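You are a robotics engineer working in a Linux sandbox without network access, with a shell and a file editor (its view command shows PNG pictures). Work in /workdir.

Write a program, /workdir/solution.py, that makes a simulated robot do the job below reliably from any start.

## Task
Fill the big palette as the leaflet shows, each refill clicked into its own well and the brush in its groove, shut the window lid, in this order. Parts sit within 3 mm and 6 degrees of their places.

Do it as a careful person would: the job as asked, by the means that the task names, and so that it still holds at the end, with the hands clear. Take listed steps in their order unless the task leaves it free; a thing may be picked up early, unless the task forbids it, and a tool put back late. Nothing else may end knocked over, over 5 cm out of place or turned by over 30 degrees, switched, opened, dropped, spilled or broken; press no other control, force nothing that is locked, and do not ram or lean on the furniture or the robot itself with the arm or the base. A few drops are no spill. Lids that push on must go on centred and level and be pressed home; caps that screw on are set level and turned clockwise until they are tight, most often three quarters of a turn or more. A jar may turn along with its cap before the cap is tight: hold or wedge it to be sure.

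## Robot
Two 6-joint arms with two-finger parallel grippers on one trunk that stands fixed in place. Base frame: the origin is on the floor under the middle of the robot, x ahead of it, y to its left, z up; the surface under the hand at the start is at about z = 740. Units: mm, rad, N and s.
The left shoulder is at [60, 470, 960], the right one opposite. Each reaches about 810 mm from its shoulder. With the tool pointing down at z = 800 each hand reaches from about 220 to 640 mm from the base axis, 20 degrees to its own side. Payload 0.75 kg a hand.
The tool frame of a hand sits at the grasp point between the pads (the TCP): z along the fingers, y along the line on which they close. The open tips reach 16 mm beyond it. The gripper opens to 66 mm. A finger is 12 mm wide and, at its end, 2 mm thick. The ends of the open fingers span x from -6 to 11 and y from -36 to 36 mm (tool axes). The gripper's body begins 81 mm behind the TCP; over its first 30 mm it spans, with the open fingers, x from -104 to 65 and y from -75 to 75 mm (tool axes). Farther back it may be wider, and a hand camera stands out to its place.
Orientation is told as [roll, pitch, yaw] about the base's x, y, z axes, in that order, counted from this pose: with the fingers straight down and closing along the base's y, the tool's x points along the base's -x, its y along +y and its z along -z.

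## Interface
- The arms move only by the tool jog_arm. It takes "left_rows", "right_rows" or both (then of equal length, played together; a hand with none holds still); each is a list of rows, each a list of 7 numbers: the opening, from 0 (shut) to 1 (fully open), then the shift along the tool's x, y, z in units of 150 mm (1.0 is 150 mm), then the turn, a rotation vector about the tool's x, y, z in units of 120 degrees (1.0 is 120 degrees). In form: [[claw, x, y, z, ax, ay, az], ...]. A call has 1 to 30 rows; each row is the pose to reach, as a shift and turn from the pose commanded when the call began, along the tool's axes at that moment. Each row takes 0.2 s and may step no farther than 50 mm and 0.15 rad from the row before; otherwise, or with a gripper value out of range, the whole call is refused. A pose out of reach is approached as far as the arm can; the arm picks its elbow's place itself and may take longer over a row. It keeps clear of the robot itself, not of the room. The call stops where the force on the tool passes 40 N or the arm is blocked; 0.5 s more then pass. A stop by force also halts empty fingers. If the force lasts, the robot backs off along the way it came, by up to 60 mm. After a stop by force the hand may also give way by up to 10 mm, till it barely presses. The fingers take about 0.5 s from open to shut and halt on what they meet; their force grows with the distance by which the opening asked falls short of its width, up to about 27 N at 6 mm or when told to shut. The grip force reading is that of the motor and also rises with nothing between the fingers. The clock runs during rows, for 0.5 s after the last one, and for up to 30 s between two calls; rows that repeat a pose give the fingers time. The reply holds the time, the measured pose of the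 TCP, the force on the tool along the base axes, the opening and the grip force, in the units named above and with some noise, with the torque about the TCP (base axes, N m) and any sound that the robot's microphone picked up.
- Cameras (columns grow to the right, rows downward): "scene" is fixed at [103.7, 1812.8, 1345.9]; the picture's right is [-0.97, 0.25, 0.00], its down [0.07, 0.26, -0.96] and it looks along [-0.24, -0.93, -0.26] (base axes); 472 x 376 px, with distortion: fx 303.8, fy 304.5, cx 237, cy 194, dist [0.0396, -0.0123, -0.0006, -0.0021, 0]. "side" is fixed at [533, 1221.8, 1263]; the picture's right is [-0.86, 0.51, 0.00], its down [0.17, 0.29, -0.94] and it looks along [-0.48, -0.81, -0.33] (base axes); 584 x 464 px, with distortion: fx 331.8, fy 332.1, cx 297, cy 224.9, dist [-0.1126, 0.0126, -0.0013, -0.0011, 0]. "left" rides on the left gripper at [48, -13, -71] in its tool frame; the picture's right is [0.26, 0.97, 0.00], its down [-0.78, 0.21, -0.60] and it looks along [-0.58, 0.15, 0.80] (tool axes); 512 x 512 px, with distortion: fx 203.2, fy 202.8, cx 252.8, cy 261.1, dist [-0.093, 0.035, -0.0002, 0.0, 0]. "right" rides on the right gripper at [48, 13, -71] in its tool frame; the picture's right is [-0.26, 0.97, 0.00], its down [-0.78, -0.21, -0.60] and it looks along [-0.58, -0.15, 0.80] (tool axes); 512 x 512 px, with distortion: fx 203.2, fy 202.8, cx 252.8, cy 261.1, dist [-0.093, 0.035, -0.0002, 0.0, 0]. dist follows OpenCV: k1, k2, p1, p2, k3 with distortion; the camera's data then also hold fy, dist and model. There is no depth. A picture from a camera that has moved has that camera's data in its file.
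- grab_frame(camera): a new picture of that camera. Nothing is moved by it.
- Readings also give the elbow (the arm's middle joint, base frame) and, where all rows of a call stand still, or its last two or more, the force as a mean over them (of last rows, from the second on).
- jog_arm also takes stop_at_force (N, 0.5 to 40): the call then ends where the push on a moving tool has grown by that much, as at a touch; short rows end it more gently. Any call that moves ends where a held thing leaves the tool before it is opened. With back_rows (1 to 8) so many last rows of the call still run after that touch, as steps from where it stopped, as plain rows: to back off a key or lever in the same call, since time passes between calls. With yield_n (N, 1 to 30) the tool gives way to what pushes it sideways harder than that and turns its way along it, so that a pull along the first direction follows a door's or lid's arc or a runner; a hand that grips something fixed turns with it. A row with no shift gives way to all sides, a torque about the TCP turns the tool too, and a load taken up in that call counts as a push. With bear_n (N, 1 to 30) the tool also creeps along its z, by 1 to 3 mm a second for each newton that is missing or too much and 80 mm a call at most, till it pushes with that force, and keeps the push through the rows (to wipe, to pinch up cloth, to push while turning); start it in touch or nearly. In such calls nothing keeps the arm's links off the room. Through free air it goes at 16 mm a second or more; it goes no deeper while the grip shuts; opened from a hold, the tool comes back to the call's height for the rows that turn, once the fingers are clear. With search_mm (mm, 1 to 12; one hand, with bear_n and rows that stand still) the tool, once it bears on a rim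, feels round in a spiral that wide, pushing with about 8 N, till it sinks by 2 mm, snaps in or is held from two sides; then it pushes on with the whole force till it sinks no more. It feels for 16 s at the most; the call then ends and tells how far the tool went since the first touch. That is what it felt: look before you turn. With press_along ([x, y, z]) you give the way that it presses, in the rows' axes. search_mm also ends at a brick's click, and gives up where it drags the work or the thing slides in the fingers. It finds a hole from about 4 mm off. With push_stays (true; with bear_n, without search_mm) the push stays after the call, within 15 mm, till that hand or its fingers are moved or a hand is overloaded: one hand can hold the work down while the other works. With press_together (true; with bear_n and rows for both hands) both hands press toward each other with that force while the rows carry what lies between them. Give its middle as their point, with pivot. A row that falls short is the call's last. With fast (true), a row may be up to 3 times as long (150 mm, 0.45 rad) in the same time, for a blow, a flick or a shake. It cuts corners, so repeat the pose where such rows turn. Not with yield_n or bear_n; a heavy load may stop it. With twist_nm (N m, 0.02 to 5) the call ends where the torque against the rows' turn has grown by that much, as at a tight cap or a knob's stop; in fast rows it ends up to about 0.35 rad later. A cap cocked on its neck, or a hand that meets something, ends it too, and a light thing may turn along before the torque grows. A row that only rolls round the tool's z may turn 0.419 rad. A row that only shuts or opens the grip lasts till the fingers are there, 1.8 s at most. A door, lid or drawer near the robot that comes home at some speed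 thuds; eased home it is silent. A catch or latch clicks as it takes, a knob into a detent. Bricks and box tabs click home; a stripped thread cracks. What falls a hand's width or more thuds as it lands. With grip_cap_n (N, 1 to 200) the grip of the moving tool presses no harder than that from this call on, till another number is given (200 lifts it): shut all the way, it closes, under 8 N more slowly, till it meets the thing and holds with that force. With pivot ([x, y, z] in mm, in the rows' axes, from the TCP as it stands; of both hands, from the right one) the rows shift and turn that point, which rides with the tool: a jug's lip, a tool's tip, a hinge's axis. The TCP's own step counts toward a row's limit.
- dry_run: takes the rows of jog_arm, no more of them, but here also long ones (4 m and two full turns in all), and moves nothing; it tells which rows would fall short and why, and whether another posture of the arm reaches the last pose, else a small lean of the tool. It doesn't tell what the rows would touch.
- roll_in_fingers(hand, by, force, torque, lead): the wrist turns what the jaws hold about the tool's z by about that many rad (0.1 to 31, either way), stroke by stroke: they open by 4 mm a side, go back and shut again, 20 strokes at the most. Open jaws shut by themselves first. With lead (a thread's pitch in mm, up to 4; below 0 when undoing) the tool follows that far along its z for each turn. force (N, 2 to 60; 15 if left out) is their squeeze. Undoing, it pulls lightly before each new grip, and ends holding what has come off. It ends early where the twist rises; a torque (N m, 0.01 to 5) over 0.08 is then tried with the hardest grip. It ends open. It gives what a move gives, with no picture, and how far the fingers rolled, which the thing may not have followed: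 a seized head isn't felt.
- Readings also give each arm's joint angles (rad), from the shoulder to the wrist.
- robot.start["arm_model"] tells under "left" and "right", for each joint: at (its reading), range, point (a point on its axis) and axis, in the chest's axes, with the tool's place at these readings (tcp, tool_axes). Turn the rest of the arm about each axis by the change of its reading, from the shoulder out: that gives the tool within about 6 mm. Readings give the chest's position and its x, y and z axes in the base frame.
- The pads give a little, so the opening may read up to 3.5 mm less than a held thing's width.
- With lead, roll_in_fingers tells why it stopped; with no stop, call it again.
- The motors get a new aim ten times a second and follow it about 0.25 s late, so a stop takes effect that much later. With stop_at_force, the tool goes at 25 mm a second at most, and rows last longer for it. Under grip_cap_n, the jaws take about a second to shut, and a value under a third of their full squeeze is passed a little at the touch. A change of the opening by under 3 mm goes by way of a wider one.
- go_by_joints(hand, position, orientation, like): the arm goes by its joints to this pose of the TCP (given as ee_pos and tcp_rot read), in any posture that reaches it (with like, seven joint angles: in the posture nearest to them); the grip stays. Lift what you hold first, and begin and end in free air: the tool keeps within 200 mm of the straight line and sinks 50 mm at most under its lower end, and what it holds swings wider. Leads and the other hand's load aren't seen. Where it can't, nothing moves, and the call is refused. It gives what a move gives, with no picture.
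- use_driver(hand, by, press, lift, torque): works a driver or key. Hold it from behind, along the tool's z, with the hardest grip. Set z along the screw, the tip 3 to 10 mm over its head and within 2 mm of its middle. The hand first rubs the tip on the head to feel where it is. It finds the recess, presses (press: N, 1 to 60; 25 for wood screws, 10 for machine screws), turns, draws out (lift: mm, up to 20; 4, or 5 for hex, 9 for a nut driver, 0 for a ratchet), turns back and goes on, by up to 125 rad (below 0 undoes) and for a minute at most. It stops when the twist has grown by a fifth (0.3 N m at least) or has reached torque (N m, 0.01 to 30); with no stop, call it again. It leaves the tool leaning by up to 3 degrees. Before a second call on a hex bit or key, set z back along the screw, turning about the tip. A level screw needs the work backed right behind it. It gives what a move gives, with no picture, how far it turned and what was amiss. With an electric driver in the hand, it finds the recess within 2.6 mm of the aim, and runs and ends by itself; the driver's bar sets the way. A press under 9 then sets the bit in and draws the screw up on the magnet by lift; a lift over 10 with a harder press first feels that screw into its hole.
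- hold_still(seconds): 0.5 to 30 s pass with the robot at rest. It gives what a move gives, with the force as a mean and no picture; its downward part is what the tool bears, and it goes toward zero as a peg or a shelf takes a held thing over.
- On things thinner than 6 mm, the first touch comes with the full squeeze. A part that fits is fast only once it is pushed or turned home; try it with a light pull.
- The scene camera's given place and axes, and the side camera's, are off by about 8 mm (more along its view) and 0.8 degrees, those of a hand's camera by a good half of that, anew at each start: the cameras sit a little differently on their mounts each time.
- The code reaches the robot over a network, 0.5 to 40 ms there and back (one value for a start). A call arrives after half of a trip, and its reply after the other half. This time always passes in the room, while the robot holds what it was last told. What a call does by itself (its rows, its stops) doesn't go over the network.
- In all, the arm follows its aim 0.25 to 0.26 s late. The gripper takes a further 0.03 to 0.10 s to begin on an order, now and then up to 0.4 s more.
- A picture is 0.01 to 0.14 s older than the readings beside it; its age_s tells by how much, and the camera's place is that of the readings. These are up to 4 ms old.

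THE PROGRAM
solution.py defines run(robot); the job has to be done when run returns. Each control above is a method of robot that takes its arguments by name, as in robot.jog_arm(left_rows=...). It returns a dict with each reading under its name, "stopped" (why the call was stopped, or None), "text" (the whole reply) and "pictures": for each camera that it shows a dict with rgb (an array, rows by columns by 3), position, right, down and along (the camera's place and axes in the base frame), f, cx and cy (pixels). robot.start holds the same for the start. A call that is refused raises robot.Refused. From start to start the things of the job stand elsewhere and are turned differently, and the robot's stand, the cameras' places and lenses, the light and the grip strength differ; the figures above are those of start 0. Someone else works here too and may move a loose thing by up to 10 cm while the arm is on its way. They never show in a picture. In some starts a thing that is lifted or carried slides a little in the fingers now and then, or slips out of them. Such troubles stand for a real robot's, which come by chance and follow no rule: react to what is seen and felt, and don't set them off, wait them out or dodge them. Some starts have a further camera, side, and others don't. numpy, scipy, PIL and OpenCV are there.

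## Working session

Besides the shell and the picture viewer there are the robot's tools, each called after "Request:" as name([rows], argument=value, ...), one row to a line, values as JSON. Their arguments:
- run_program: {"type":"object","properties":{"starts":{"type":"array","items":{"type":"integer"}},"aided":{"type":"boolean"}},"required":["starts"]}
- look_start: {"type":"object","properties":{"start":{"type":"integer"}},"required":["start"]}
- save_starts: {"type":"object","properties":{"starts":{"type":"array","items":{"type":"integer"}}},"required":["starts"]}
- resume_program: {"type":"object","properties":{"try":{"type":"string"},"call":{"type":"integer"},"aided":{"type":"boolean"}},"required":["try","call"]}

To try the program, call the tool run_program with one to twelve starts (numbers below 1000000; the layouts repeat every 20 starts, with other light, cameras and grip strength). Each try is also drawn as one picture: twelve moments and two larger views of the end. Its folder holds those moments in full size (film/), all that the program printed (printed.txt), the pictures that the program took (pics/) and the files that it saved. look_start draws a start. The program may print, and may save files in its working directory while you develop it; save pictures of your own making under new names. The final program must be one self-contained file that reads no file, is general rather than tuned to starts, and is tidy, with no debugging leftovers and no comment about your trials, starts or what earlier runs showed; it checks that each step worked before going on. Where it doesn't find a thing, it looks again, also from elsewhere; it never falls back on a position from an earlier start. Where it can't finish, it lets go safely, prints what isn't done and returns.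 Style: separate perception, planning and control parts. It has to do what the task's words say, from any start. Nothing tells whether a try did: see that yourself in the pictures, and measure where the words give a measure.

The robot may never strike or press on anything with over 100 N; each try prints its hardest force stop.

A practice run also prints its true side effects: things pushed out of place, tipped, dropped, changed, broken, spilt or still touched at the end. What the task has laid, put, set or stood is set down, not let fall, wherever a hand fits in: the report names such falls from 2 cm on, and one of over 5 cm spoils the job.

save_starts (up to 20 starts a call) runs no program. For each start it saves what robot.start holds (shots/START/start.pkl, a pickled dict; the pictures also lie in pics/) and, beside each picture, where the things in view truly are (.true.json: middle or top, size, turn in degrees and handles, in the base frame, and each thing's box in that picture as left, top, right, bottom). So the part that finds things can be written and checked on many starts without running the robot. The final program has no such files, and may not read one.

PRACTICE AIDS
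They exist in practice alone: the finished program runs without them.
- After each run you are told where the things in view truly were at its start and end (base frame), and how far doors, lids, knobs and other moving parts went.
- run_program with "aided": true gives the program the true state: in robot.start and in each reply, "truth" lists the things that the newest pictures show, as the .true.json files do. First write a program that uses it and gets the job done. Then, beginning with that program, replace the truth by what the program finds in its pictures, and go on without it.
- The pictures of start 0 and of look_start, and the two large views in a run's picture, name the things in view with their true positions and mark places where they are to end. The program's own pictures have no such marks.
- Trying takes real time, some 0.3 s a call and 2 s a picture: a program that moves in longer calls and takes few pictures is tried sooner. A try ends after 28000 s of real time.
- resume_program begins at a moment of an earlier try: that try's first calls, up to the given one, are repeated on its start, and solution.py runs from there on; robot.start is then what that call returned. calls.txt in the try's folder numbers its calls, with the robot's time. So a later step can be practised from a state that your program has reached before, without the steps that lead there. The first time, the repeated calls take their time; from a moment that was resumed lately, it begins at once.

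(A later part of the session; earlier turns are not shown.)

```bash
cd /workdir && cat src/10_geometry.py src/20_parts.py src/30_edges.py
```

```text
import math
import re
from dataclasses import dataclass, replace
from itertools import product

import cv2
import numpy as np
from scipy.linalg import block_diag
from scipy.ndimage import gaussian_filter1d
from scipy.optimize import linear_sum_assignment
from scipy.spatial import ConvexHull
from scipy.spatial.transform import Rotation

DEG = math.pi / 180
UP = np.array([0.0, 0.0, 1.0])
TOOL_AT_REST = np.diag([-1.0, 1.0, -1.0])


# ======================================================================================
# Geometry. Poses are 4 x 4 matrices, lengths are mm and angles rad.
# ======================================================================================

def turn(vector):
    """The rotation matrix of a rotation vector."""
    return cv2.Rodrigues(np.asarray(vector, float))[0]


def turn_vector(matrix):
    return Rotation.from_matrix(matrix).as_rotvec()


def pose(place=(0, 0, 0), axes=np.eye(3)):
    result = np.eye(4)
    result[:3, :3], result[:3, 3] = axes, place
    return result


def level_pose(x, y, z, yaw=0.0):
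    return pose((x, y, z), turn(UP * yaw))


def hand_pose(place, yaw, tilt=0.0):
    """A hand that points down. It closes along y at yaw 0, and a tilt lowers its camera."""
    return pose(place, turn(UP * yaw) @ TOOL_AT_REST @ turn((0, -tilt, 0)))


def inverse(a):
    return pose(-a[:3, :3].T @ a[:3, 3], a[:3, :3].T)


def carry(a, points):
    return np.asarray(points, float) @ a[:3, :3].T + a[:3, 3]


def nudged(a, step):
    """The pose shifted and turned about its own origin, along the outer frame's axes."""
    return pose(a[:3, 3] + step[:3], turn(step[3:]) @ a[:3, :3])


def raised(a, height):
    return pose(a[:3, 3] + UP * height, a[:3, :3])


def step_between(a, b):
    """The step that nudges pose a to pose b."""
    return np.r_[b[:3, 3] - a[:3, 3], turn_vector(b[:3, :3] @ a[:3, :3].T)]


def gap_between(a, b):
    """How far apart two poses are, seen from above."""
    return np.linalg.norm((a - b)[:2, 3])


def lever(offset):
    """Turns the step of a pose into that of a pose which rides on it at this offset."""
    result = np.eye(6)
    result[:3, 3:] = np.cross(np.eye(3), offset).T
    return result


def yaw_of(a):
    return math.atan2(a[1, 0], a[0, 0])


def levelled(a):
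    return level_pose(*a[:3, 3], yaw_of(a))


def tilt_of(a):
    return math.acos(np.clip(a[2, 2], -1, 1))


def wrapped(angle, period=2 * math.pi):
    return (angle + period / 2) % period - period / 2


def orthonormal(columns):
    u, _, vt = np.linalg.svd(np.asarray(columns, float).T)
    return u @ vt


def spread(mm, degrees):
    """The covariance of a step with these standard deviations."""
    return np.diag(np.r_[np.broadcast_to(mm, 3), np.broadcast_to(degrees, 3) * DEG] ** 2)


class Solid:
    """A convex body, used to tell what it hides from a camera."""

    def __init__(self, corners, margin=0.0):
        self.planes = np.unique(ConvexHull(corners).equations.round(6), axis=0)
        self.planes[:, 3] -= margin

    def hides(self, place, eye, points):
        back = inverse(place)
        eye, points = carry(back, eye), carry(back, points)
        start = self.planes[:, :3] @ eye + self.planes[:, 3]
        rate = (points - eye) @ self.planes[:, :3].T
        crossing = -start / np.where(np.abs(rate) < 1e-9, 1e-9, rate)
        enter = np.where(rate < 0, crossing, 0).max(axis=1, initial=0)
        leave = np.where(rate >= 0, crossing, 1).min(axis=1, initial=1)
        return enter < leave


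def outline(half_x, half_y, is_round, spacing, corner=2.0):
    """Points round a circle or rectangle in the plane z = 0, and their outward normals."""
    if is_round:
        angles = np.linspace(0, 2 * math.pi, int(2 * math.pi * half_x / spacing), endpoint=False)
        normals = np.c_[np.cos(angles), np.sin(angles), 0 * angles]
        return normals * half_x, normals
    points, normals = [], []
    for normal, away, half in (((1, 0, 0), half_x, half_y), ((-1, 0, 0), half_x, half_y),
                               ((0, 1, 0), half_y, half_x), ((0, -1, 0), half_y, half_x)):
        along = np.linspace(corner - half, half - corner, max(3, int(2 * half / spacing)))
        points.append(np.multiply(normal, away) + np.outer(along, np.cross(UP, normal)))
        normals.append(np.tile(normal, (len(along), 1)))
    return np.vstack(points), np.vstack(normals).astype(float)


# ======================================================================================
# The shapes of the product and of the gripper.
#
# The bench's frame is the base frame, raised to the top of the palette. The palette's frame
# lies in the middle of its top face, with x toward the hinge. A part's frame lies in the
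# middle of its top, with x along it (to the bristles). A hand's frame has the tool's axes and
# its origin between the fingertips.
# ======================================================================================

@dataclass(frozen=True)
class Shape:
    name: str
    half_x: float
    half_y: float
    height: float
    is_round: bool = False

    def outline(self, spacing, grow=0.0):
        return outline(self.half_x + grow, self.half_y + grow, self.is_round, spacing)

    def distance(self, points):
        """How far points lie outside the outline, seen from above."""
        if self.is_round:
            return np.linalg.norm(points[:, :2], axis=1) - self.half_x
        beyond = np.abs(points[:, :2]) - (self.half_x, self.half_y)
        return np.linalg.norm(np.maximum(beyond, 0), axis=1) + np.minimum(beyond.max(axis=1), 0)

    def solid(self, margin):
        rim = outline(self.half_x, self.half_y, self.is_round, 7.0, corner=0.0)[0]
        return Solid(np.vstack([rim, rim - UP * self.height]), margin)


OBLONG = Shape("highlighter", 24.6, 14.1, 8.0)
ROUND = Shape("eyeshadow", 13.0, 13.0, 8.0, is_round=True)
BRUSH = Shape("brush", 70.0, 6.0, 12.0)
PART_SOLIDS = {shape: shape.solid(1.2) for shape in (OBLONG, ROUND, BRUSH)}
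REFILL_RIM = 0.8
FERRULE_FROM, HANDLE_TAPER, BUTT_RADIUS = 24.0, 4.0, 4.0

PALETTE = Shape("palette", 67.4, 111.2, 8.0)
PALETTE_CORNERS = np.array([(1, 1, 0), (-1, 1, 0), (-1, -1, 0), (1, -1, 0)]) * (67.4, 111.2, 0)
WELL_DEPTH, WELL_CHAMFER, WELL_PLAY = 2.5, 1.0, 0.3
WELLS = ([(OBLONG, np.array([-36.0, (2.5 - i) * 34.7, 0.0])) for i in range(6)]
         + [(ROUND, np.array([46.3, (3 - i) * 30.5, 0.0])) for i in range(7)])
GROOVE = Shape("groove", 6.2, 71.1, 4.0)
GROOVE_MIDDLE = np.array([10.8, 0.0, 0.0])
HINGE = np.array([70.0, 0.0, 2.0])
LID = Shape("lid", 68.5, 111.2, 12.0)
OPEN_LID_WALLS = ([(Shape("wall", 2.5, LID.half_y, LID.height), pose((x, 0, 4))) for x in (72, 208)]
                  + [(Shape("wall", LID.half_x, 2.5, LID.height), pose((140, y, 4))) for y in (-110, 110)])
BENCH_HEIGHT = 756.0
SUPPORTS = np.array([-1.0, -8.0, -16.0])

TIPS_IN_TOOL = pose((3.8, 0.0, 16.7))
TIPS_TO_WRIST = 217.0
FULL_OPENING = 66.0
FINGER_EDGES = (((3.4, 0.1, 0.15), (-4.9, -0.04, -0.15), 0.15, 8),
                ((-4.9, -0.04, -0.15), (-25.85, 5.8, -57.75), 0.04, 30),
                ((10.4, 13.96, -27.75), (5.1, 2.8, -1.75), 0.06, 20))
FINGER_PARTS = ([(x, y, 0) for x in (-5, 5) for y in (0, 2)]
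                + [(x, y, -70) for x in (-30, 21) for y in (7, 32)],
                [(x, y, z) for x in (-26, 28) for y in (6, 31) for z in (-54, -100)])
FINGER_SOLIDS = {side: [Solid(np.multiply(part, (1, side, 1)), 1.5) for part in FINGER_PARTS]
                 for side in (-1, 1)}


def lid_axes(angle):
    """The directions from the hinge to the lid's free edge and out of its window; shut is 0."""
    return np.array([(-math.cos(angle), 0, math.sin(angle)), (math.sin(angle), 0, math.cos(angle))])


# ======================================================================================
# Perception: fitting the edges of a known shape to a picture.
# ======================================================================================

class Picture:
    """A camera picture in Lab colours, with its lens. Points are in the camera's frame."""

    def __init__(self, data, gain):
        self.rgb = (np.asarray(data["rgb"]) / 255 * gain).astype(np.float32)
        excess, black = np.maximum(self.rgb.max(axis=2, keepdims=True), 1), np.float32([16, 0, 0])
        self.lab = (cv2.cvtColor(self.rgb / excess, cv2.COLOR_RGB2Lab) + black) * excess ** 0.75 - black
        self.size = np.array(self.lab.shape[1::-1])
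        self.focus = np.array([data["f"], data.get("fy", data["f"])])
        self.middle = np.array([data["cx"], data["cy"]])
        self.distortion = np.asarray(data.get("dist", np.zeros(5)), float)
        self.camera_as_read = pose(data["position"],
                                   orthonormal([data["right"], data["down"], data["along"]]))

    def project(self, points):
        flat = np.clip(points[..., :2] / np.maximum(points[..., 2:], 1e-3), -3, 3)
        x, y = flat[..., 0], flat[..., 1]
        k1, k2, p1, p2, k3 = self.distortion
        r2 = x * x + y * y
        gain = 1 + r2 * (k1 + r2 * (k2 + r2 * k3))
        bent = np.stack([x * gain + 2 * p1 * x * y + p2 * (r2 + 2 * x * x),
                         y * gain + 2 * p2 * x * y + p1 * (r2 + 2 * y * y)], axis=-1)
        return bent * self.focus + self.middle

    def rays(self, pixels):
        """The points at depth 1 that these pixels show."""
        bent = (np.reshape(pixels, (-1, 1, 2)) - self.middle) / self.focus
        flat = cv2.undistortPoints(bent, np.eye(3), self.distortion)[:, 0]
        return np.c_[flat, np.ones(len(flat))]

    def shows(self, points, border=5):
        pixels = self.project(points)
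        inside = ((pixels > border) & (pixels < self.size - 1 - border)).all(axis=-1)
        return inside & (points[..., 2] > 10)

    def sample(self, pixels, as_rgb=False):
        """The colours at a table of pixels."""
        pixels = np.asarray(pixels, np.float32)
        return cv2.remap(self.rgb if as_rgb else self.lab, pixels[..., 0], pixels[..., 1],
                         cv2.INTER_CUBIC, borderMode=cv2.BORDER_REPLICATE)


@dataclass
class Edges:
    """Points on edges. `tint` weighs the Lab gradient so that a clear edge gives about 1.

    An edge with a `band` is a dark stripe, which reaches that far to both sides."""
    points: np.ndarray
    tangents: np.ndarray
    outward: np.ndarray
    tint: np.ndarray
    band: np.ndarray

    @staticmethod
    def level(points, outward, tint, band=0.0):
        return Edges(points, np.cross(UP, outward), outward,
                     np.broadcast_to(tint, points.shape), np.broadcast_to(band, points.shape))

    @staticmethod
    def joined(groups):
        return Edges(*map(np.vstack, zip(*(vars(group).values() for group in groups))))

    def __len__(self):
        return len(self.points)

    def __getitem__(self, chosen):
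        return Edges(*(values[chosen] for values in vars(self).values()))

    def carried(self, a):
        axes = a[:3, :3].T
        return Edges(carry(a, self.points), self.tangents @ axes, self.outward @ axes,
                     self.tint, self.band @ axes)


@dataclass
class Fit:
    place: np.ndarray
    covariance: np.ndarray
    found: int = 0
    sought: int = 0

    @property
    def share(self):
        return self.found / max(self.sought, 1)

    def carried(self, a):
        axes = block_diag(a[:3, :3], a[:3, :3])
        return replace(self, place=a @ self.place, covariance=axes @ self.covariance @ axes.T)


class EdgeFitter:
    """Finds the pose that lays a model's edges on those of a picture.

    Either the edges move (`camera` is then the camera's fixed pose), or the camera does
    (`camera` is then its pose on the moving hand)."""

    PITCH = 0.5
    NOISE = 1.0

    def __init__(self, picture, camera, camera_moves):
        self.picture, self.camera, self.camera_moves = picture, camera, camera_moves
        self.random = np.random.default_rng(0)

    def to_camera(self, place):
        return inverse(place @ self.camera) if self.camera_moves else inverse(self.camera) @ place

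    def lay(self, edges, place):
        """Pixels of the edges, their normals there, and how a step shifts them along these."""
        project, seen = self.picture.project, edges.carried(self.to_camera(place))
        pixels = project(seen.points)
        along = project(seen.points + 0.1 * seen.tangents) - pixels
        normals = np.c_[along[:, 1], -along[:, 0]]
        normals /= np.linalg.norm(normals, axis=1, keepdims=True) + 1e-12
        outward = ((project(seen.points + 0.1 * seen.outward) - pixels) * normals).sum(axis=1)
        normals *= np.where(outward < 0, -1, 1)[:, None]
        widths = 2 * np.abs(((project(seen.points + seen.band) - pixels) * normals).sum(axis=1))
        slopes = np.empty((len(edges), 6))
        for axis, size in enumerate((1e-2,) * 3 + (1e-4,) * 3):
            moved = carry(self.to_camera(nudged(place, np.eye(6)[axis] * size)), edges.points)
            slopes[:, axis] = ((project(moved) - pixels) * normals).sum(axis=1) / size
        return pixels, normals, widths, slopes

    def responses(self, edges, pixels, normals, widths, reach):
        """How much the picture looks like each edge, at offsets along its normal."""
        pad = 16
        steps = int(reach / self.PITCH) + pad
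        offsets = np.arange(-steps, steps + 1) * self.PITCH
        line = pixels[:, None] + offsets[:, None] * normals[:, None]
        side = normals[:, None, ::-1] * (1, -1)
        profile = sum(self.picture.sample(line + k * side) for k in (-1.2, 0.0, 1.2)) / 3
        slope = gaussian_filter1d((profile * edges.tint[:, None]).sum(axis=2), 0.8 / self.PITCH,
                                  axis=1, order=1) / self.PITCH
        half = np.round(np.clip(widths, 2.0, 10.0) / 2 / self.PITCH).astype(int)[:, None]
        columns = np.arange(pad, len(offsets) - pad)[None]
        stripe = (np.take_along_axis(slope, columns + half, 1)
                  - np.take_along_axis(slope, columns - half, 1))
        is_stripe = np.abs(edges.band).any(axis=1, keepdims=True)
        return offsets[pad:-pad], np.where(is_stripe, stripe, slope[:, pad:-pad])

    def search(self, edges, place, covariance):
        """The pose, among those the covariance allows, with the strongest edges."""
        pixels, normals, widths, slopes = self.lay(edges, place)
        root = np.linalg.cholesky(covariance)
        slopes = slopes @ root
        doubt = np.percentile(np.linalg.norm(slopes, axis=1), 80)
        if doubt < 0.8:
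            return place
        reach = min(3.5 * doubt + 2, 36)
        offsets, response = self.responses(edges, pixels, normals, widths, reach)
        strength, rows = np.clip(response, 0, 3) ** 0.7, np.arange(len(edges))
        mean, scatter = np.zeros(6), 1.5 * np.eye(6)
        for _ in range(9):
            blur = np.median(np.linalg.norm(slopes @ scatter, axis=1)) * 0.25
            soft = gaussian_filter1d(strength, max(blur, 0.5) / self.PITCH, axis=1)
            tries = mean + self.random.standard_normal((500, 6)) @ scatter.T
            columns = np.rint((tries @ slopes.T - offsets[0]) / self.PITCH).astype(int)
            score = soft[rows, np.clip(columns, 0, len(offsets) - 1)].sum(axis=1)
            best = tries[np.argsort(0.25 * (tries ** 2).sum(axis=1) - score)[:40]]
            mean = best.mean(axis=0)
            scatter = np.linalg.cholesky(1.3 * np.cov(best.T) + 1e-8 * np.eye(6))
        return nudged(place, root @ mean)

    def match(self, edges, place, reach):
        """For each edge: the offset of its likeliest match, its weight, and the slopes."""
        pixels, normals, widths, slopes = self.lay(edges, place)
        offsets, response = self.responses(edges, pixels, normals, widths, reach + 1)
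        middle = response[:, 1:-1]
        is_peak = (middle >= response[:, :-2]) & (middle > response[:, 2:])
        likely = np.where(is_peak, middle, 0) * np.exp(-0.5 * (offsets[1:-1] / reach) ** 2)
        column, rows = likely.argmax(axis=1) + 1, np.arange(len(edges))
        before, peak, after = (response[rows, column + k] for k in (-1, 0, 1))
        shift = 0.5 * (after - before) / np.maximum(2 * peak - before - after, 1e-6)
        weights = np.clip(peak, 0, 1) ** 2 * (likely.max(axis=1) > 0.3)
        return offsets[column] + np.clip(shift, -1, 1) * self.PITCH, weights, slopes

    def fit(self, edges_at, guess, covariance):
        """Fit the edges that `edges_at(pose)` gives, beginning at a guess."""
        place, prior, edges = guess, np.linalg.inv(covariance), edges_at(guess)
        if len(edges) < 8:
            return Fit(guess, covariance)
        place = self.search(edges, guess, covariance)
        for reach in (3.5, 2.5, 1.5, 1.5):
            edges = edges_at(place) if reach > 2 else edges
            if len(edges) < 8:
                return Fit(guess, covariance)
            offsets, weights, slopes = self.match(edges, place, reach)
            drift, step = step_between(guess, place), np.zeros(6)
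            for softness in (reach, reach / 2, reach / 3, reach / 3):
                misses = offsets - slopes @ step
                trust = weights / (1 + (misses / softness) ** 2) ** 1.5 / self.NOISE ** 2
                information = prior + slopes.T @ (slopes * trust[:, None])
                step = np.linalg.solve(information, slopes.T @ (trust * offsets) - prior @ drift)
            place = nudged(place, step)
        found = int(((np.abs(offsets - slopes @ step) < 0.8) & (weights > 0.25)).sum())
        return Fit(place, np.linalg.inv(information), found, len(edges))


DARK_INSIDE = np.array([0.25, 0.0, 0.0])
BOARD_GREY, BOARD_LIGHTNESS = 0.55, 58.0


def finger_edges(opening):
    groups = []
    for side in (-1, 1):
        for start, end, skip, count in FINGER_EDGES:
            start, end = (np.add(p, (0, opening / 2, 0)) * (1, side, 1) for p in (start, end))
            points = start + np.outer(np.linspace(skip, 1 - skip, count), end - start)
            tangents = np.tile((end - start) / np.linalg.norm(end - start), (count, 1))
            inner = np.array([-1.0, side * (opening / 2 + 12), -35.0])
            outward = (points - inner) / 40
            groups.append(Edges(points, tangents, outward, np.tile(DARK_INSIDE, (count, 1)),
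                                0 * points))
    return Edges.joined(groups)


def hollow_edges(shape, middle, eye):
    """The dark stripe that the chamfer and the wall of a well make, seen from a point."""
    rim, outward = shape.outline(3.5, WELL_PLAY + WELL_CHAMFER)
    rim = rim + middle
    slant = ((rim - eye) * outward).sum(axis=1) / max(eye[2], 1.0)
    depth = np.where(slant > 0, WELL_DEPTH + 0.5, WELL_CHAMFER)
    rim = rim - outward * np.interp(slant, (-0.25, 0.25), (0.6, 0.05))[:, None]
    foot = rim - outward * WELL_CHAMFER - np.outer(depth, UP)
    stripes = Edges.level((rim + foot) / 2, outward, (0.5, 0, 0), (rim - foot) / 2)
    return stripes[(slant > -0.35) & (slant < 1.8)]


def palette_outline_edges(eye):
    """The palette's dark outline, but for the side with the hinge."""
    points, outward = PALETTE.outline(4.0)
    near = ((eye - points) * outward).sum(axis=1) > 0
    points = points - np.outer(near * PALETTE.height, UP)
    on_straight = np.abs(np.abs(points[:, :2]) - PALETTE_CORNERS[0, :2]).max(axis=1) > 6
    return Edges.level(points, outward, DARK_INSIDE)[on_straight & (outward[:, 0] < 0.5)]


def refill_edges(shape, colour, spacing=2.5):
    """The border between a refill's powder, of this Lab colour, and its white rim."""
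    chroma = np.hypot(*colour[1:])
    if chroma > 8:
        tint, inset = np.r_[0, -colour[1:]] / chroma / (0.12 * chroma), REFILL_RIM
    elif colour[0] < BOARD_LIGHTNESS:
        tint, inset = DARK_INSIDE, REFILL_RIM
    else:
        tint, inset = -DARK_INSIDE, 0.0
    return Edges.level(*shape.outline(spacing, -inset), tint)


def brush_edges(eye):
    """The flanks and the butt of the pink handle, and the seam where the gold ferrule begins."""
    along, radius, pink_inside = np.array([1.0, 0, 0]), BRUSH.half_y, (-0.1, -0.5, 0)
    facing = (eye + UP * radius) * (0, 1, 1)
    grazing = math.acos(min(radius / np.linalg.norm(facing), 1.0))
    facing /= np.linalg.norm(facing)

    def ring(x, size, angles):
        radial = np.outer(np.cos(angles), facing) + np.outer(np.sin(angles), np.cross(along, facing))
        return np.outer(x, along) + radial * size - UP * radius, radial

    def group(points, tangents, outward, tint):
        return Edges(*np.broadcast_arrays(points, tangents, outward, np.array(tint, float), 0.0))

    flank = np.arange(HANDLE_TAPER + 3 - BRUSH.half_x, FERRULE_FROM - 2, 3.0)
    points, radial = ring(np.tile(flank, 2), radius, np.repeat((-grazing, grazing), len(flank)))
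    groups = [group(points, along, radial, pink_inside)]
    arc = np.linspace(-0.8, 0.8, 9)
    points, radial = ring(np.full(9, FERRULE_FROM), radius, arc)
    groups.append(group(points, np.cross(along, radial), along, (0, 0, 0.25)))
    points, radial = ring(np.full(9, -BRUSH.half_x), BUTT_RADIUS,
                          arc + math.pi * (eye[0] < -BRUSH.half_x))
    return Edges.joined(groups + [group(points, np.cross(along, radial), -along, pink_inside)])
```

```bash
cd /workdir && cat src/40_tracker.py src/50_find.py
```

```text
# ======================================================================================
# Perception: where a hand truly is, relative to the bench and the palette.
# ======================================================================================

class ArmModel:
    """The kinematics of one arm, in the base frame."""

    JOINTS = [0, 1, 3, 4, 5, 6]

    def __init__(self, start, side):
        data = start["arm_model"][side]
        chest = pose(start["chest position"], orthonormal(start["chest axes"]))
        self.rest = np.array(data["at"])[self.JOINTS]
        self.limits = np.array(data["range"])[self.JOINTS]
        self.points = carry(chest, data["point"])[self.JOINTS]
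        self.axes = (np.array(data["axis"]) @ chest[:3, :3].T)[self.JOINTS]
        self.axes /= np.linalg.norm(self.axes, axis=1, keepdims=True)
        self.handedness = np.sign(self.axes[0, 2])
        self.shoulder = self.points[1] - UP * BENCH_HEIGHT
        self.rest_tool = chest @ pose(data["tcp"], orthonormal(data["tool_axes"]))

    def allows(self, joints, margin=0.0):
        return (self.limits[:, 0] + margin <= joints).all() and (joints <= self.limits[:, 1] - margin).all()

    def forward(self, joints, point=np.eye(4)):
        """The pose of a frame on the tool, and the step it makes per rad of each joint."""
        moved, points, axes = np.eye(4), [], []
        for angle, on_axis, axis in zip(joints - self.rest, self.points, self.axes):
            points.append(carry(moved, on_axis))
            axes.append(moved[:3, :3] @ axis)
            about = turn(axis * angle)
            moved = moved @ pose(on_axis - about @ on_axis, about)
        place = moved @ self.rest_tool @ point
        return place, np.c_[np.cross(axes, place[:3, 3] - np.array(points)), axes].T


def solve_joints(forward, goal, joints):
    """The joint angles, next to the given ones, at which `forward` gives the goal, or None."""
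    for _ in range(30):
        place, slopes = forward(joints)
        miss = step_between(place, goal)
        if np.abs(miss * (1, 1, 1, 200, 200, 200)).max() < 0.01:
            return joints
        step = np.linalg.lstsq(slopes, miss, rcond=None)[0]
        joints = joints + step * min(1.0, 0.4 / np.abs(step).max())
    return None


class HandTracker:
    """A Kalman filter for what lies between an arm's joint readings and its hand's pose.

    Its state: the palette's slip on the bench, the bench's place, offsets of the joints, their
    sag under the hand's weight, the hand's seat on the wrist, and a rest that fades with distance."""

    PALETTE, BENCH, OFFSETS, SAG, SEAT, LOCAL = (slice(6 * i, 6 * i + 6) for i in range(6))
    LOCAL_SPREAD, LOCAL_RANGE = spread(0.35, 0.15), 60.0
    HAND_WEIGHT = pose((0, 0, -130))

    def __init__(self, model):
        self.model, self.state, self.last_seen_at = model, np.zeros(36), np.zeros(3)
        self.covariance = block_diag(
            spread(0, 0), spread((40, 40, 6), (0.3, 0.3, 4)),
            np.diag(np.array([0, 0.5, 0.5, 3, 2, 3]) * DEG) ** 2,
            np.diag([1e-7, 1e-5, 2e-5, 1e-4, 1e-4, 1e-7]) ** 2, spread((0.7, 0.7, 1.5), 0.4),
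            self.LOCAL_SPREAD)

    @property
    def shoulder(self):
        return carry(nudged(np.eye(4), self.state[self.BENCH]), self.model.shoulder)

    def doubt_palette(self, mm, degrees):
        """Allow for a slip of the palette of at least this size."""
        diagonal = np.arange(6)
        self.covariance[diagonal, diagonal] = np.maximum(
            self.covariance[diagonal, diagonal], spread((mm, mm, 0), (0, 0, degrees)).diagonal())

    def forward(self, joints, with_state_slopes=False):
        """The hand's pose on the bench, and its step per rad of each joint."""
        torques = -self.model.forward(joints, self.HAND_WEIGHT)[1][2]
        bent = joints + self.state[self.OFFSETS] + self.state[self.SAG] * torques
        hand, slopes = self.model.forward(bent, nudged(TIPS_IN_TOOL, self.state[self.SEAT]))
        bench = nudged(np.eye(4), self.state[self.BENCH])
        hand = bench @ raised(hand, -BENCH_HEIGHT)
        slopes = (bench[:3, :3] @ slopes.reshape(2, 3, 6)).reshape(6, 6)
        memory = math.exp(-np.linalg.norm(hand[:3, 3] - self.last_seen_at) / self.LOCAL_RANGE)
        hand = nudged(hand, memory * self.state[self.LOCAL])
        if not with_state_slopes:
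            return hand, slopes
        by_bench, by_seat = lever((hand - bench)[:3, 3]), block_diag(hand[:3, :3], hand[:3, :3])
        return hand, np.c_[by_bench, slopes, slopes * torques, by_seat, np.eye(6)], memory

    def posture(self, goal, margin=0.05):
        """The joint angles, with the elbow up, that bring the hand to a goal, or None."""
        wrist = carry(goal, (0, 0, -TIPS_TO_WRIST)) - self.shoulder
        waist = math.atan2(wrist[1], wrist[0])
        roll = wrapped(waist - math.atan2(-goal[0, 1], goal[1, 1]))
        waist, roll = self.model.handedness * np.array([waist, roll])
        joints = solve_joints(self.forward, goal, np.array([waist, 0.5, 1.4, 0.0, 1.2, roll]))
        if joints is not None:
            joints[5] = wrapped(joints[5])
            if self.model.allows(joints, margin):
                return np.clip(joints, *self.model.limits.T)
        return None

    def seen_from(self, palette, joints):
        """The hand's pose as it seems if the palette is taken to lie there, and its slopes."""
        hand, slopes, _ = self.forward(joints, True)
        hand = palette @ inverse(nudged(palette, self.state[self.PALETTE])) @ hand
        return hand, np.c_[-lever(hand[:3, 3] - palette[:3, 3]), slopes]

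    def expect(self, joints, palette):
        """What a fit of the hand's pose to the palette's edges should give."""
        hand, _, memory = self.forward(joints, True)
        self.state[self.LOCAL] *= memory
        self.covariance[self.LOCAL] *= memory
        self.covariance[:, self.LOCAL] *= memory
        self.covariance[self.LOCAL, self.LOCAL] += (1.05 - memory ** 2) * self.LOCAL_SPREAD
        self.last_seen_at = hand[:3, 3]
        hand, slopes = self.seen_from(palette, joints)
        return Fit(hand, slopes @ self.covariance @ slopes.T)

    def learn(self, joints, palette, prior, fit):
        """Take in a fit that began from `prior`, and return the palette's new pose."""
        seen = np.linalg.inv(fit.covariance) - np.linalg.inv(prior.covariance)
        noise = np.linalg.inv(seen + np.linalg.inv(spread(300, 100)))
        measured = noise @ np.linalg.solve(fit.covariance, step_between(prior.place, fit.place))
        noise += spread(0.15, 0.06)
        before = self.state
        for _ in range(3):
            hand, slopes = self.seen_from(palette, joints)
            miss = measured - step_between(prior.place, hand) + slopes @ (self.state - before)
            gain = np.linalg.solve(slopes @ self.covariance @ slopes.T + noise,
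                                   slopes @ self.covariance).T
            self.state = before + gain @ miss
            self.last_seen_at = self.forward(joints)[0][:3, 3]
        self.covariance = self.covariance - gain @ slopes @ self.covariance
        self.covariance = (self.covariance + self.covariance.T) / 2
        palette = nudged(palette, self.state[self.PALETTE])
        self.state[self.PALETTE] = 0
        return palette


# ======================================================================================
# Perception: the palette, the loose parts and the leaflet.
# ======================================================================================

SAME_COLOUR = 0.15
REFILL_LEANS = [(0, 0, 0)] + [turn(UP * way * DEG)[0] * 22 * DEG for way in range(0, 360, 60)]
BRUSH_LEANS = [(0, lean * DEG, 0) for lean in (-8, 0, 8)]


@dataclass(eq=False)
class Part:
    """A refill or the brush. It belongs at `seat`, in the palette's frame, and lay at `stand`."""
    shape: Shape
    place: np.ndarray
    colour: np.ndarray = None
    seat: np.ndarray = None
    stand: np.ndarray = None
    is_seated: bool = False


@dataclass
class View:
    """A picture from a hand's camera, with the hand's pose. Points are in the bench's frame."""
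    picture: Picture
    mount: np.ndarray
    opening: float
    hand: np.ndarray

    @property
    def camera(self):
        return self.hand @ self.mount

    @property
    def eye(self):
        return self.camera[:3, 3]

    def shows(self, points, parts=()):
        """Which points lie in the picture, and behind neither the fingers nor these parts."""
        solids = [(solid, self.hand @ pose((0, side * self.opening / 2, 0)))
                  for side in (-1, 1) for solid in FINGER_SOLIDS[side]]
        shown, eye = self.picture.shows(carry(inverse(self.camera), points)), self.eye
        for solid, place in solids + [(PART_SOLIDS[part.shape], part.place) for part in parts]:
            shown &= ~solid.hides(place, eye, points)
        return shown

    def colours(self, points, as_rgb=False):
        pixels = self.picture.project(carry(inverse(self.camera), points))
        return self.picture.sample(pixels[None], as_rgb)[0]

    def median_colour(self, points, as_rgb=False):
        shown = points[self.shows(points)]
        return np.median(self.colours(shown, as_rgb), axis=0) if len(shown) else np.full(3, np.nan)

    def on_level(self, rays, height):
        """Where rays of the camera meet a level plane."""
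        rays = rays @ self.camera[:3, :3].T
        return self.eye + rays * (height - self.eye[2]) / np.minimum(rays[:, 2:], -0.05)


def fit_mount(picture, mount_as_told, opening):
    """The camera's pose on the hand, from the outline of the open fingers."""
    edges, fit = finger_edges(opening), Fit(mount_as_told, None)
    for degrees in (0.45, 0.3):
        fit = EdgeFitter(picture, np.eye(4), True).fit(lambda _: edges, fit.place,
                                                       spread((4, 4, 6), degrees))
    return fit


def fit_hand(view, palette, prior, seated=(), held=()):
    """The hand's pose, from the edges of the palette and of the refills seated in it."""
    refills = [part for part in seated if part.shape is not BRUSH]
    hollows = [(shape, middle) for shape, middle in WELLS + [(GROOVE, GROOVE_MIDDLE)]
               if all(np.linalg.norm(part.seat[:2, 3] - middle[:2]) > 5 for part in seated)]

    def edges_at(hand):
        moved = replace(view, hand=hand)
        eye = carry(inverse(palette), moved.eye)
        edges = Edges.joined([palette_outline_edges(eye)]
                             + [hollow_edges(*hollow, eye) for hollow in hollows]).carried(palette)
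        groups = [edges[moved.shows(edges.points, [*seated, *held])]]
        for part in refills:
            edges = refill_edges(part.shape, part.colour, 3.5).carried(palette @ part.seat)
            groups.append(edges[moved.shows(edges.points, held)])
        edges = Edges.joined(groups)
        pixels_per_mm = view.picture.focus[0] * eye[2] / ((edges.points - moved.eye) ** 2).sum(axis=1)
        return edges[pixels_per_mm > 0.3]

    return EdgeFitter(view.picture, view.mount, True).fit(edges_at, prior.place, prior.covariance)


def fit_part(view, part, covariance):
    """A part's pose, beginning at where it is thought to be."""
    def edges_at(place):
        edges = (brush_edges(carry(inverse(place), view.eye)) if part.shape is BRUSH
                 else refill_edges(part.shape, part.colour))
        return edges[view.shows(carry(place, edges.points))]

    return EdgeFitter(view.picture, view.camera, False).fit(edges_at, part.place, covariance)


def fit_lying(view, part):
    """A loose part's pose. It lies as it was thought to, unless another lean fits clearly better."""
    def fit_from(place, degrees):
        sway = Fit(place, spread((2, 2, 0), (degrees * (part.shape is not BRUSH), degrees, 0)))
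        return fit_part(view, replace(part, place=place), rough_spread(view, place, part.shape)
                        + sway.carried(levelled(place)).covariance)

    fit = fit_from(part.place, 0)
    if fit.share < 0.95:
        leans = [levelled(part.place) @ pose(axes=turn(lean))
                 for lean in (BRUSH_LEANS if part.shape is BRUSH else REFILL_LEANS)]
        other = max((fit_from(lean, 8) for lean in leans), key=lambda other: other.found)
        other = fit_from(other.place, 8)
        if other.share > fit.share + 0.08 and other.found > fit.found:
            fit = other
    return fit if tilt_of(fit.place) > 4 * DEG else replace(fit, place=levelled(fit.place))


def board_colour(view, palette):
    """The RGB colour of the grey board on both sides of the palette."""
    points, outward = PALETTE.outline(4.0, 16.0)
    beside = points[np.abs(outward[:, 1]) > 0.5] - UP * PALETTE.height
    return view.median_colour(carry(palette, beside), as_rgb=True)


def powder_points(shape):
    rim = shape.outline(6.0)[0]
    return np.vstack([rim * 0.25, rim * 0.55])


def shade(colours):
    """Lab colours in a form in which more or less light shifts only the first value."""
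    colours = np.asarray(colours, float)
    brightness = colours[..., :1] + 16
    return np.concatenate([0.5 * np.log(brightness), colours[..., 1:] / brightness], axis=-1)


def colour_gap(a, b):
    """How unlike two colours are. A shadow counts for little."""
    return np.linalg.norm((shade(a) - shade(b)) * (0.5, 1, 1))


def has_its_colours(view, part, largest_gap=1.3 * SAME_COLOUR):
    """Tells if the part's colours show where it is thought to be."""
    if part.shape is not BRUSH:
        seen = view.median_colour(carry(part.place, powder_points(part.shape)))
        return colour_gap(seen, part.colour) < largest_gap
    _, red, yellow = brush_colour(view, part.place, np.arange(-60, 15, 3))
    return red > max(3, yellow)


def brush_colour(view, place, along):
    return view.median_colour(carry(place, np.outer(along, (1, 0, 0)) - 2 * UP))


def dark_quadrilaterals(picture, least_area):
    """The corners of dark four-sided patches, as rays in anticlockwise order, from each corner."""
    value = cv2.GaussianBlur(picture.rgb.max(axis=2), (0, 0), 0.6)
    scale = picture.focus[0]
    for level in np.percentile(value, 90) * np.arange(0.25, 0.8, 0.1):
        mask = (value < level).astype(np.uint8)
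        for contour in cv2.findContours(mask, cv2.RETR_LIST, cv2.CHAIN_APPROX_NONE)[0]:
            is_cut = contour.min() == 0 or (contour.max(axis=0) >= picture.size - 1).any()
            if is_cut or len(contour) < 2 * math.sqrt(least_area):
                continue
            hull = cv2.convexHull((picture.rays(contour)[:, :2] * scale).astype(np.float32))
            if len(hull) < 4 or cv2.contourArea(hull) < least_area:
                continue
            corners = cv2.approxPolyN(hull, 4).reshape(-1, 2)
            if cv2.contourArea(hull) > 0.9 * cv2.contourArea(corners):
                order = -1 if cv2.contourArea(corners, oriented=True) > 0 else 1
                rays = np.c_[corners[::order] / scale, np.ones(4)]
                yield from (np.roll(rays, first, axis=0) for first in range(4))


def palette_guesses(view, count=3, pitch=3.0, half=130):
    """The level poses at which a dark outline of the palette's size shows best, from above."""
    steps = np.arange(-half, half + 1) * pitch
    grid = np.stack([*np.meshgrid(steps, steps), np.zeros((len(steps),) * 2)], axis=-1)
    grid += view.eye * (1, 1, 0)
    light = view.picture.sample(view.picture.project(carry(inverse(view.camera), grid)))[..., 0]
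    shown = view.shows(grid.reshape(-1, 3)).reshape(light.shape).astype(np.uint8)
    slopes = np.array(np.gradient(cv2.GaussianBlur(light, (0, 0), 0.7))[::-1])
    slopes *= cv2.erode(shown, None, iterations=2) / np.sqrt((slopes ** 2).sum(axis=0) + 9)
    slopes = [cv2.GaussianBlur(slope, (0, 0), 1.2) for slope in slopes]
    points, outward = PALETTE.outline(pitch)
    yaws, scores, reach = np.arange(-90, 90, 4) * DEG, [], int(135 / pitch)
    for yaw in yaws:
        kernel, axes = np.zeros((2 * reach + 1, 2 * reach + 1, 3), np.float32), turn(UP * yaw).T
        columns, rows, _ = np.rint(points @ axes / pitch).astype(int).T + reach
        kernel[rows, columns] = outward @ axes
        scores.append(sum(cv2.filter2D(slopes[k], -1, kernel[..., k].copy(),
                                       borderType=cv2.BORDER_CONSTANT) for k in (0, 1)))
    best, best_yaw = np.max(scores, axis=0), yaws[np.argmax(scores, axis=0)]
    for _ in range(count):
        peak = np.unravel_index(best.argmax(), best.shape)
        best[np.linalg.norm(grid - grid[peak], axis=-1) < 20] = -np.inf
        yield from (level_pose(*grid[peak], best_yaw[peak] + flip) for flip in (0, math.pi))


def find_palette(view, seated=()):
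    """The palette's rough pose, and a fit of the hand's pose to it with its prior; or None."""
    results = []
    for palette in palette_guesses(view):
        placed = [replace(part, place=palette @ part.seat) for part in seated]
        arm, hand = lever(view.hand[:3, 3] - palette[:3, 3]), view.hand
        for mm, degrees in (((4, 4, 10), (3, 3, 2)), ((2, 2, 5), (2, 2, 0.7))):
            prior = Fit(hand, arm @ spread(mm, degrees) @ arm.T)
            fit = fit_hand(view, palette, prior, placed)
            hand = fit.place
        if fit.share > 0.55 and fit.found > 200:
            results.append((palette, prior, fit))
    return max(results, key=lambda result: result[2].share, default=None)


def patches(view, mask, least_area, grow):
    """The level rectangles round the patches of a mask: pose, length and width."""
    count, labels, stats, _ = cv2.connectedComponentsWithStats(mask.astype(np.uint8), connectivity=4)
    for label in range(1, count):
        if least_area <= stats[label, cv2.CC_STAT_AREA] <= 20000:
            patch = cv2.dilate((labels == label).astype(np.uint8), None, iterations=grow)
            contour = cv2.findContours(patch, cv2.RETR_EXTERNAL, cv2.CHAIN_APPROX_NONE)[0][0]
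            points = view.on_level(view.picture.rays(contour), 3.0)
            middle, sides, degrees = cv2.minAreaRect(points[:, :2].astype(np.float32))
            yaw = (degrees + 90 * (sides[1] > sides[0])) * DEG
            if np.linalg.norm(middle - view.eye[:2]) < 1.4 * view.eye[2]:
                yield level_pose(*middle, 3.0, yaw), max(sides), min(sides)


def rough_spread(view, place, shape):
    """How far off a pose may be that was found on a level plane of guessed height."""
    ray = place[:3, 3] - view.eye
    along = np.r_[ray / ray[2] * 6.0, 0, 0, 0]
    return spread(1.5, (2, 2, 0.01 if shape is ROUND else 4)) + np.outer(along, along)


def fit_held(view, part):
    """The pose of a part that may have slid between the fingers, a little or far."""
    slide = Fit(view.hand, spread((2.0, 0.7, 1.2), (1.0, 3.0, 1.0))).carried(view.hand).covariance
    near, far = (fit_part(view, part, slide * size ** 2) for size in (1, 3))
    return far if far.found > near.found + 0.15 * near.sought else near


def on_support(view, part):
    """The part's pose, shifted along the line of sight to rest on a stand, the board or the table."""
    ray = part.place[:3, 3] - view.eye
    rise = SUPPORTS + part.shape.height - part.place[2, 3]
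    doubt = 0.025 * np.linalg.norm(ray) + 4e-5 * ray @ ray * 2
    rise = next((step for step in rise if abs(step) < doubt), 0.0)
    return pose(ray / ray[2] * rise) @ part.place


def best_match(found, parts):
    """The one of these parts that a found part looks like, or None."""
    gaps = {part: 0 if part.shape is BRUSH else colour_gap(found.colour, part.colour)
            for part in parts if part.shape is found.shape}
    return min((part for part in gaps if gaps[part] < SAME_COLOUR), key=gaps.get, default=None)


def find_parts(view, sought=None):
    """The parts that show whole in a view, each with its distance from the camera."""
    found = find_refills(view, sought) + find_brush(view)
    return [(gap_between(part.place, view.camera), replace(part, place=on_support(view, part)))
            for part in found]


def distinct_parts(sightings):
    """Each part once, as it was seen from closest by."""
    parts = []
    for _, found in sorted(sightings, key=lambda sighting: sighting[0]):
        if not best_match(found, parts) and all(gap_between(found.place, part.place) > 12 for part in parts):
            parts.append(found)
    return parts


def lies_in_seat(view, part, palette):
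    """Tells if a view still shows a seated part. What the fingers hide is taken to lie there."""
    fit = fit_part(view, part, spread((1, 1, 0.5), (1, 1, 0.01 if part.shape is ROUND else 1)))
    seen = replace(part, place=fit.place)
    return fit.sought < 20 or (fit.share > 0.3 and has_its_colours(view, seen, 2 * SAME_COLOUR)
                               and is_in_seat(seen, palette, slack=1.0))


def is_in_seat(part, palette, slack=0.0):
    """Tells if both ends of a part lie over their places."""
    miss = inverse(palette @ part.seat) @ part.place
    symmetry = 2 * math.pi if part.shape is BRUSH else math.pi
    swing = 0 if part.shape is ROUND else abs(wrapped(yaw_of(miss), symmetry)) * part.shape.half_x
    return max(abs(miss[0, 3]), abs(miss[1, 3]) + swing) < 1.8 + slack


def is_hollow(view, part):
    """Tells an empty well from a dark refill, which has a white rim."""
    around = view.median_colour(carry(part.place, part.shape.outline(4.0, 4.0)[0]))
    if np.hypot(*part.colour[1:]) > 12 or part.colour[0] > max(BOARD_LIGHTNESS, around[0] + 12):
        return False
    rings = [view.colours(carry(part.place, part.shape.outline(2.5, grow)[0]))[:, 0]
             for grow in (-1.0, -0.4, 0.2)]
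    rings = [ring[:min(map(len, rings))] for ring in rings]
    return np.median(np.max(rings, axis=0)) < part.colour[0] + 14


def find_refills(view, sought=None):
    """The refills that show whole in a view. One that is sought may lean on something."""
    smooth = cv2.GaussianBlur(view.picture.lab, (0, 0), 1.0)
    slope = np.sqrt(sum((change ** 2).sum(axis=2) for change in np.gradient(smooth, axis=(0, 1))))
    found = []
    for level, shape in product((1.2, 2.2, 3.5), (OBLONG, ROUND)):
        for place, length, width in patches(view, slope < level, 25, 2):
            misfit = max(abs(length - 2 * shape.half_x), abs(width - 2 * shape.half_y))
            if misfit > 14 or any(gap_between(part.place, place) < 12 for part in found):
                continue
            part = Part(shape, place, view.median_colour(carry(place, powder_points(shape))))
            if sought and best_match(part, [sought]):
                fit = fit_lying(view, part)
            elif misfit < 9 and not np.isnan(part.colour).any():
                fit = fit_part(view, part, rough_spread(view, place, shape))
                fit.place = levelled(fit.place)
            else:
                continue
            part.place = fit.place
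            if fit.found > 0.7 * len(shape.outline(2.5, -REFILL_RIM)[0]) and not is_hollow(view, part):
                found.append(part)
    return found


def find_brush(view):
    """The brush as a list, which is empty unless its pale pink handle shows whole in the view."""
    light, red, yellow = cv2.split(cv2.GaussianBlur(view.picture.lab, (0, 0), 1.0))
    handle, fits = BRUSH.half_x + FERRULE_FROM, []
    for level in (3.5, 4.5, 5.5):
        is_pink = (light > 0.9 * BOARD_LIGHTNESS) & (red > level) & (red < 17) & (yellow < red)
        mask = cv2.morphologyEx(is_pink.astype(np.uint8), cv2.MORPH_OPEN, np.ones((3, 3)))
        for place, length, width in patches(view, mask, 100, 0):
            if abs(length - handle) > 20 or abs(width - 2 * BRUSH.half_y) > 8:
                continue
            for yaw in (0, math.pi):
                guess = Part(BRUSH, place @ level_pose(0, 0, 0, yaw) @ pose((BRUSH.half_x - handle / 2, 0, 6)))
                if brush_colour(view, guess.place, FERRULE_FROM + np.arange(5, 18))[2] > 6:
                    fit = fit_lying(view, guess)
                    has_ferrule = brush_colour(view, fit.place, FERRULE_FROM + np.arange(5, 18))[2] > 12
                    if fit.found > 50 and has_ferrule and has_its_colours(view, Part(BRUSH, fit.place)):
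                        fits.append(fit)
    return [Part(BRUSH, max(fits, key=lambda fit: fit.found).place)] if fits else []


def shows_lid_at(view, palette, angle):
    """Tells if the sides of the lid's frame show, gold or glaring, with the lid at this angle."""
    along, outward = lid_axes(angle)
    frame = HINGE + np.outer(np.arange(20, 2 * LID.half_x - 10, 3.0), along) + 7.0 * outward
    shares = []
    for way in (1, -1):
        lines = [carry(palette, frame + (0, way * (LID.half_y + out), 0)) for out in range(-4, 4)]
        shown = view.shows(lines[0]) & view.shows(lines[-1])
        if shown.sum() > 5:
            colours = np.array([view.colours(line[shown]) for line in lines])
            shares.append(((shade(colours)[..., 2] > 0.2) | (colours[..., 0] > 100)).any(axis=0).mean())
    return sum(shares) > 0.55 * len(shares)
```

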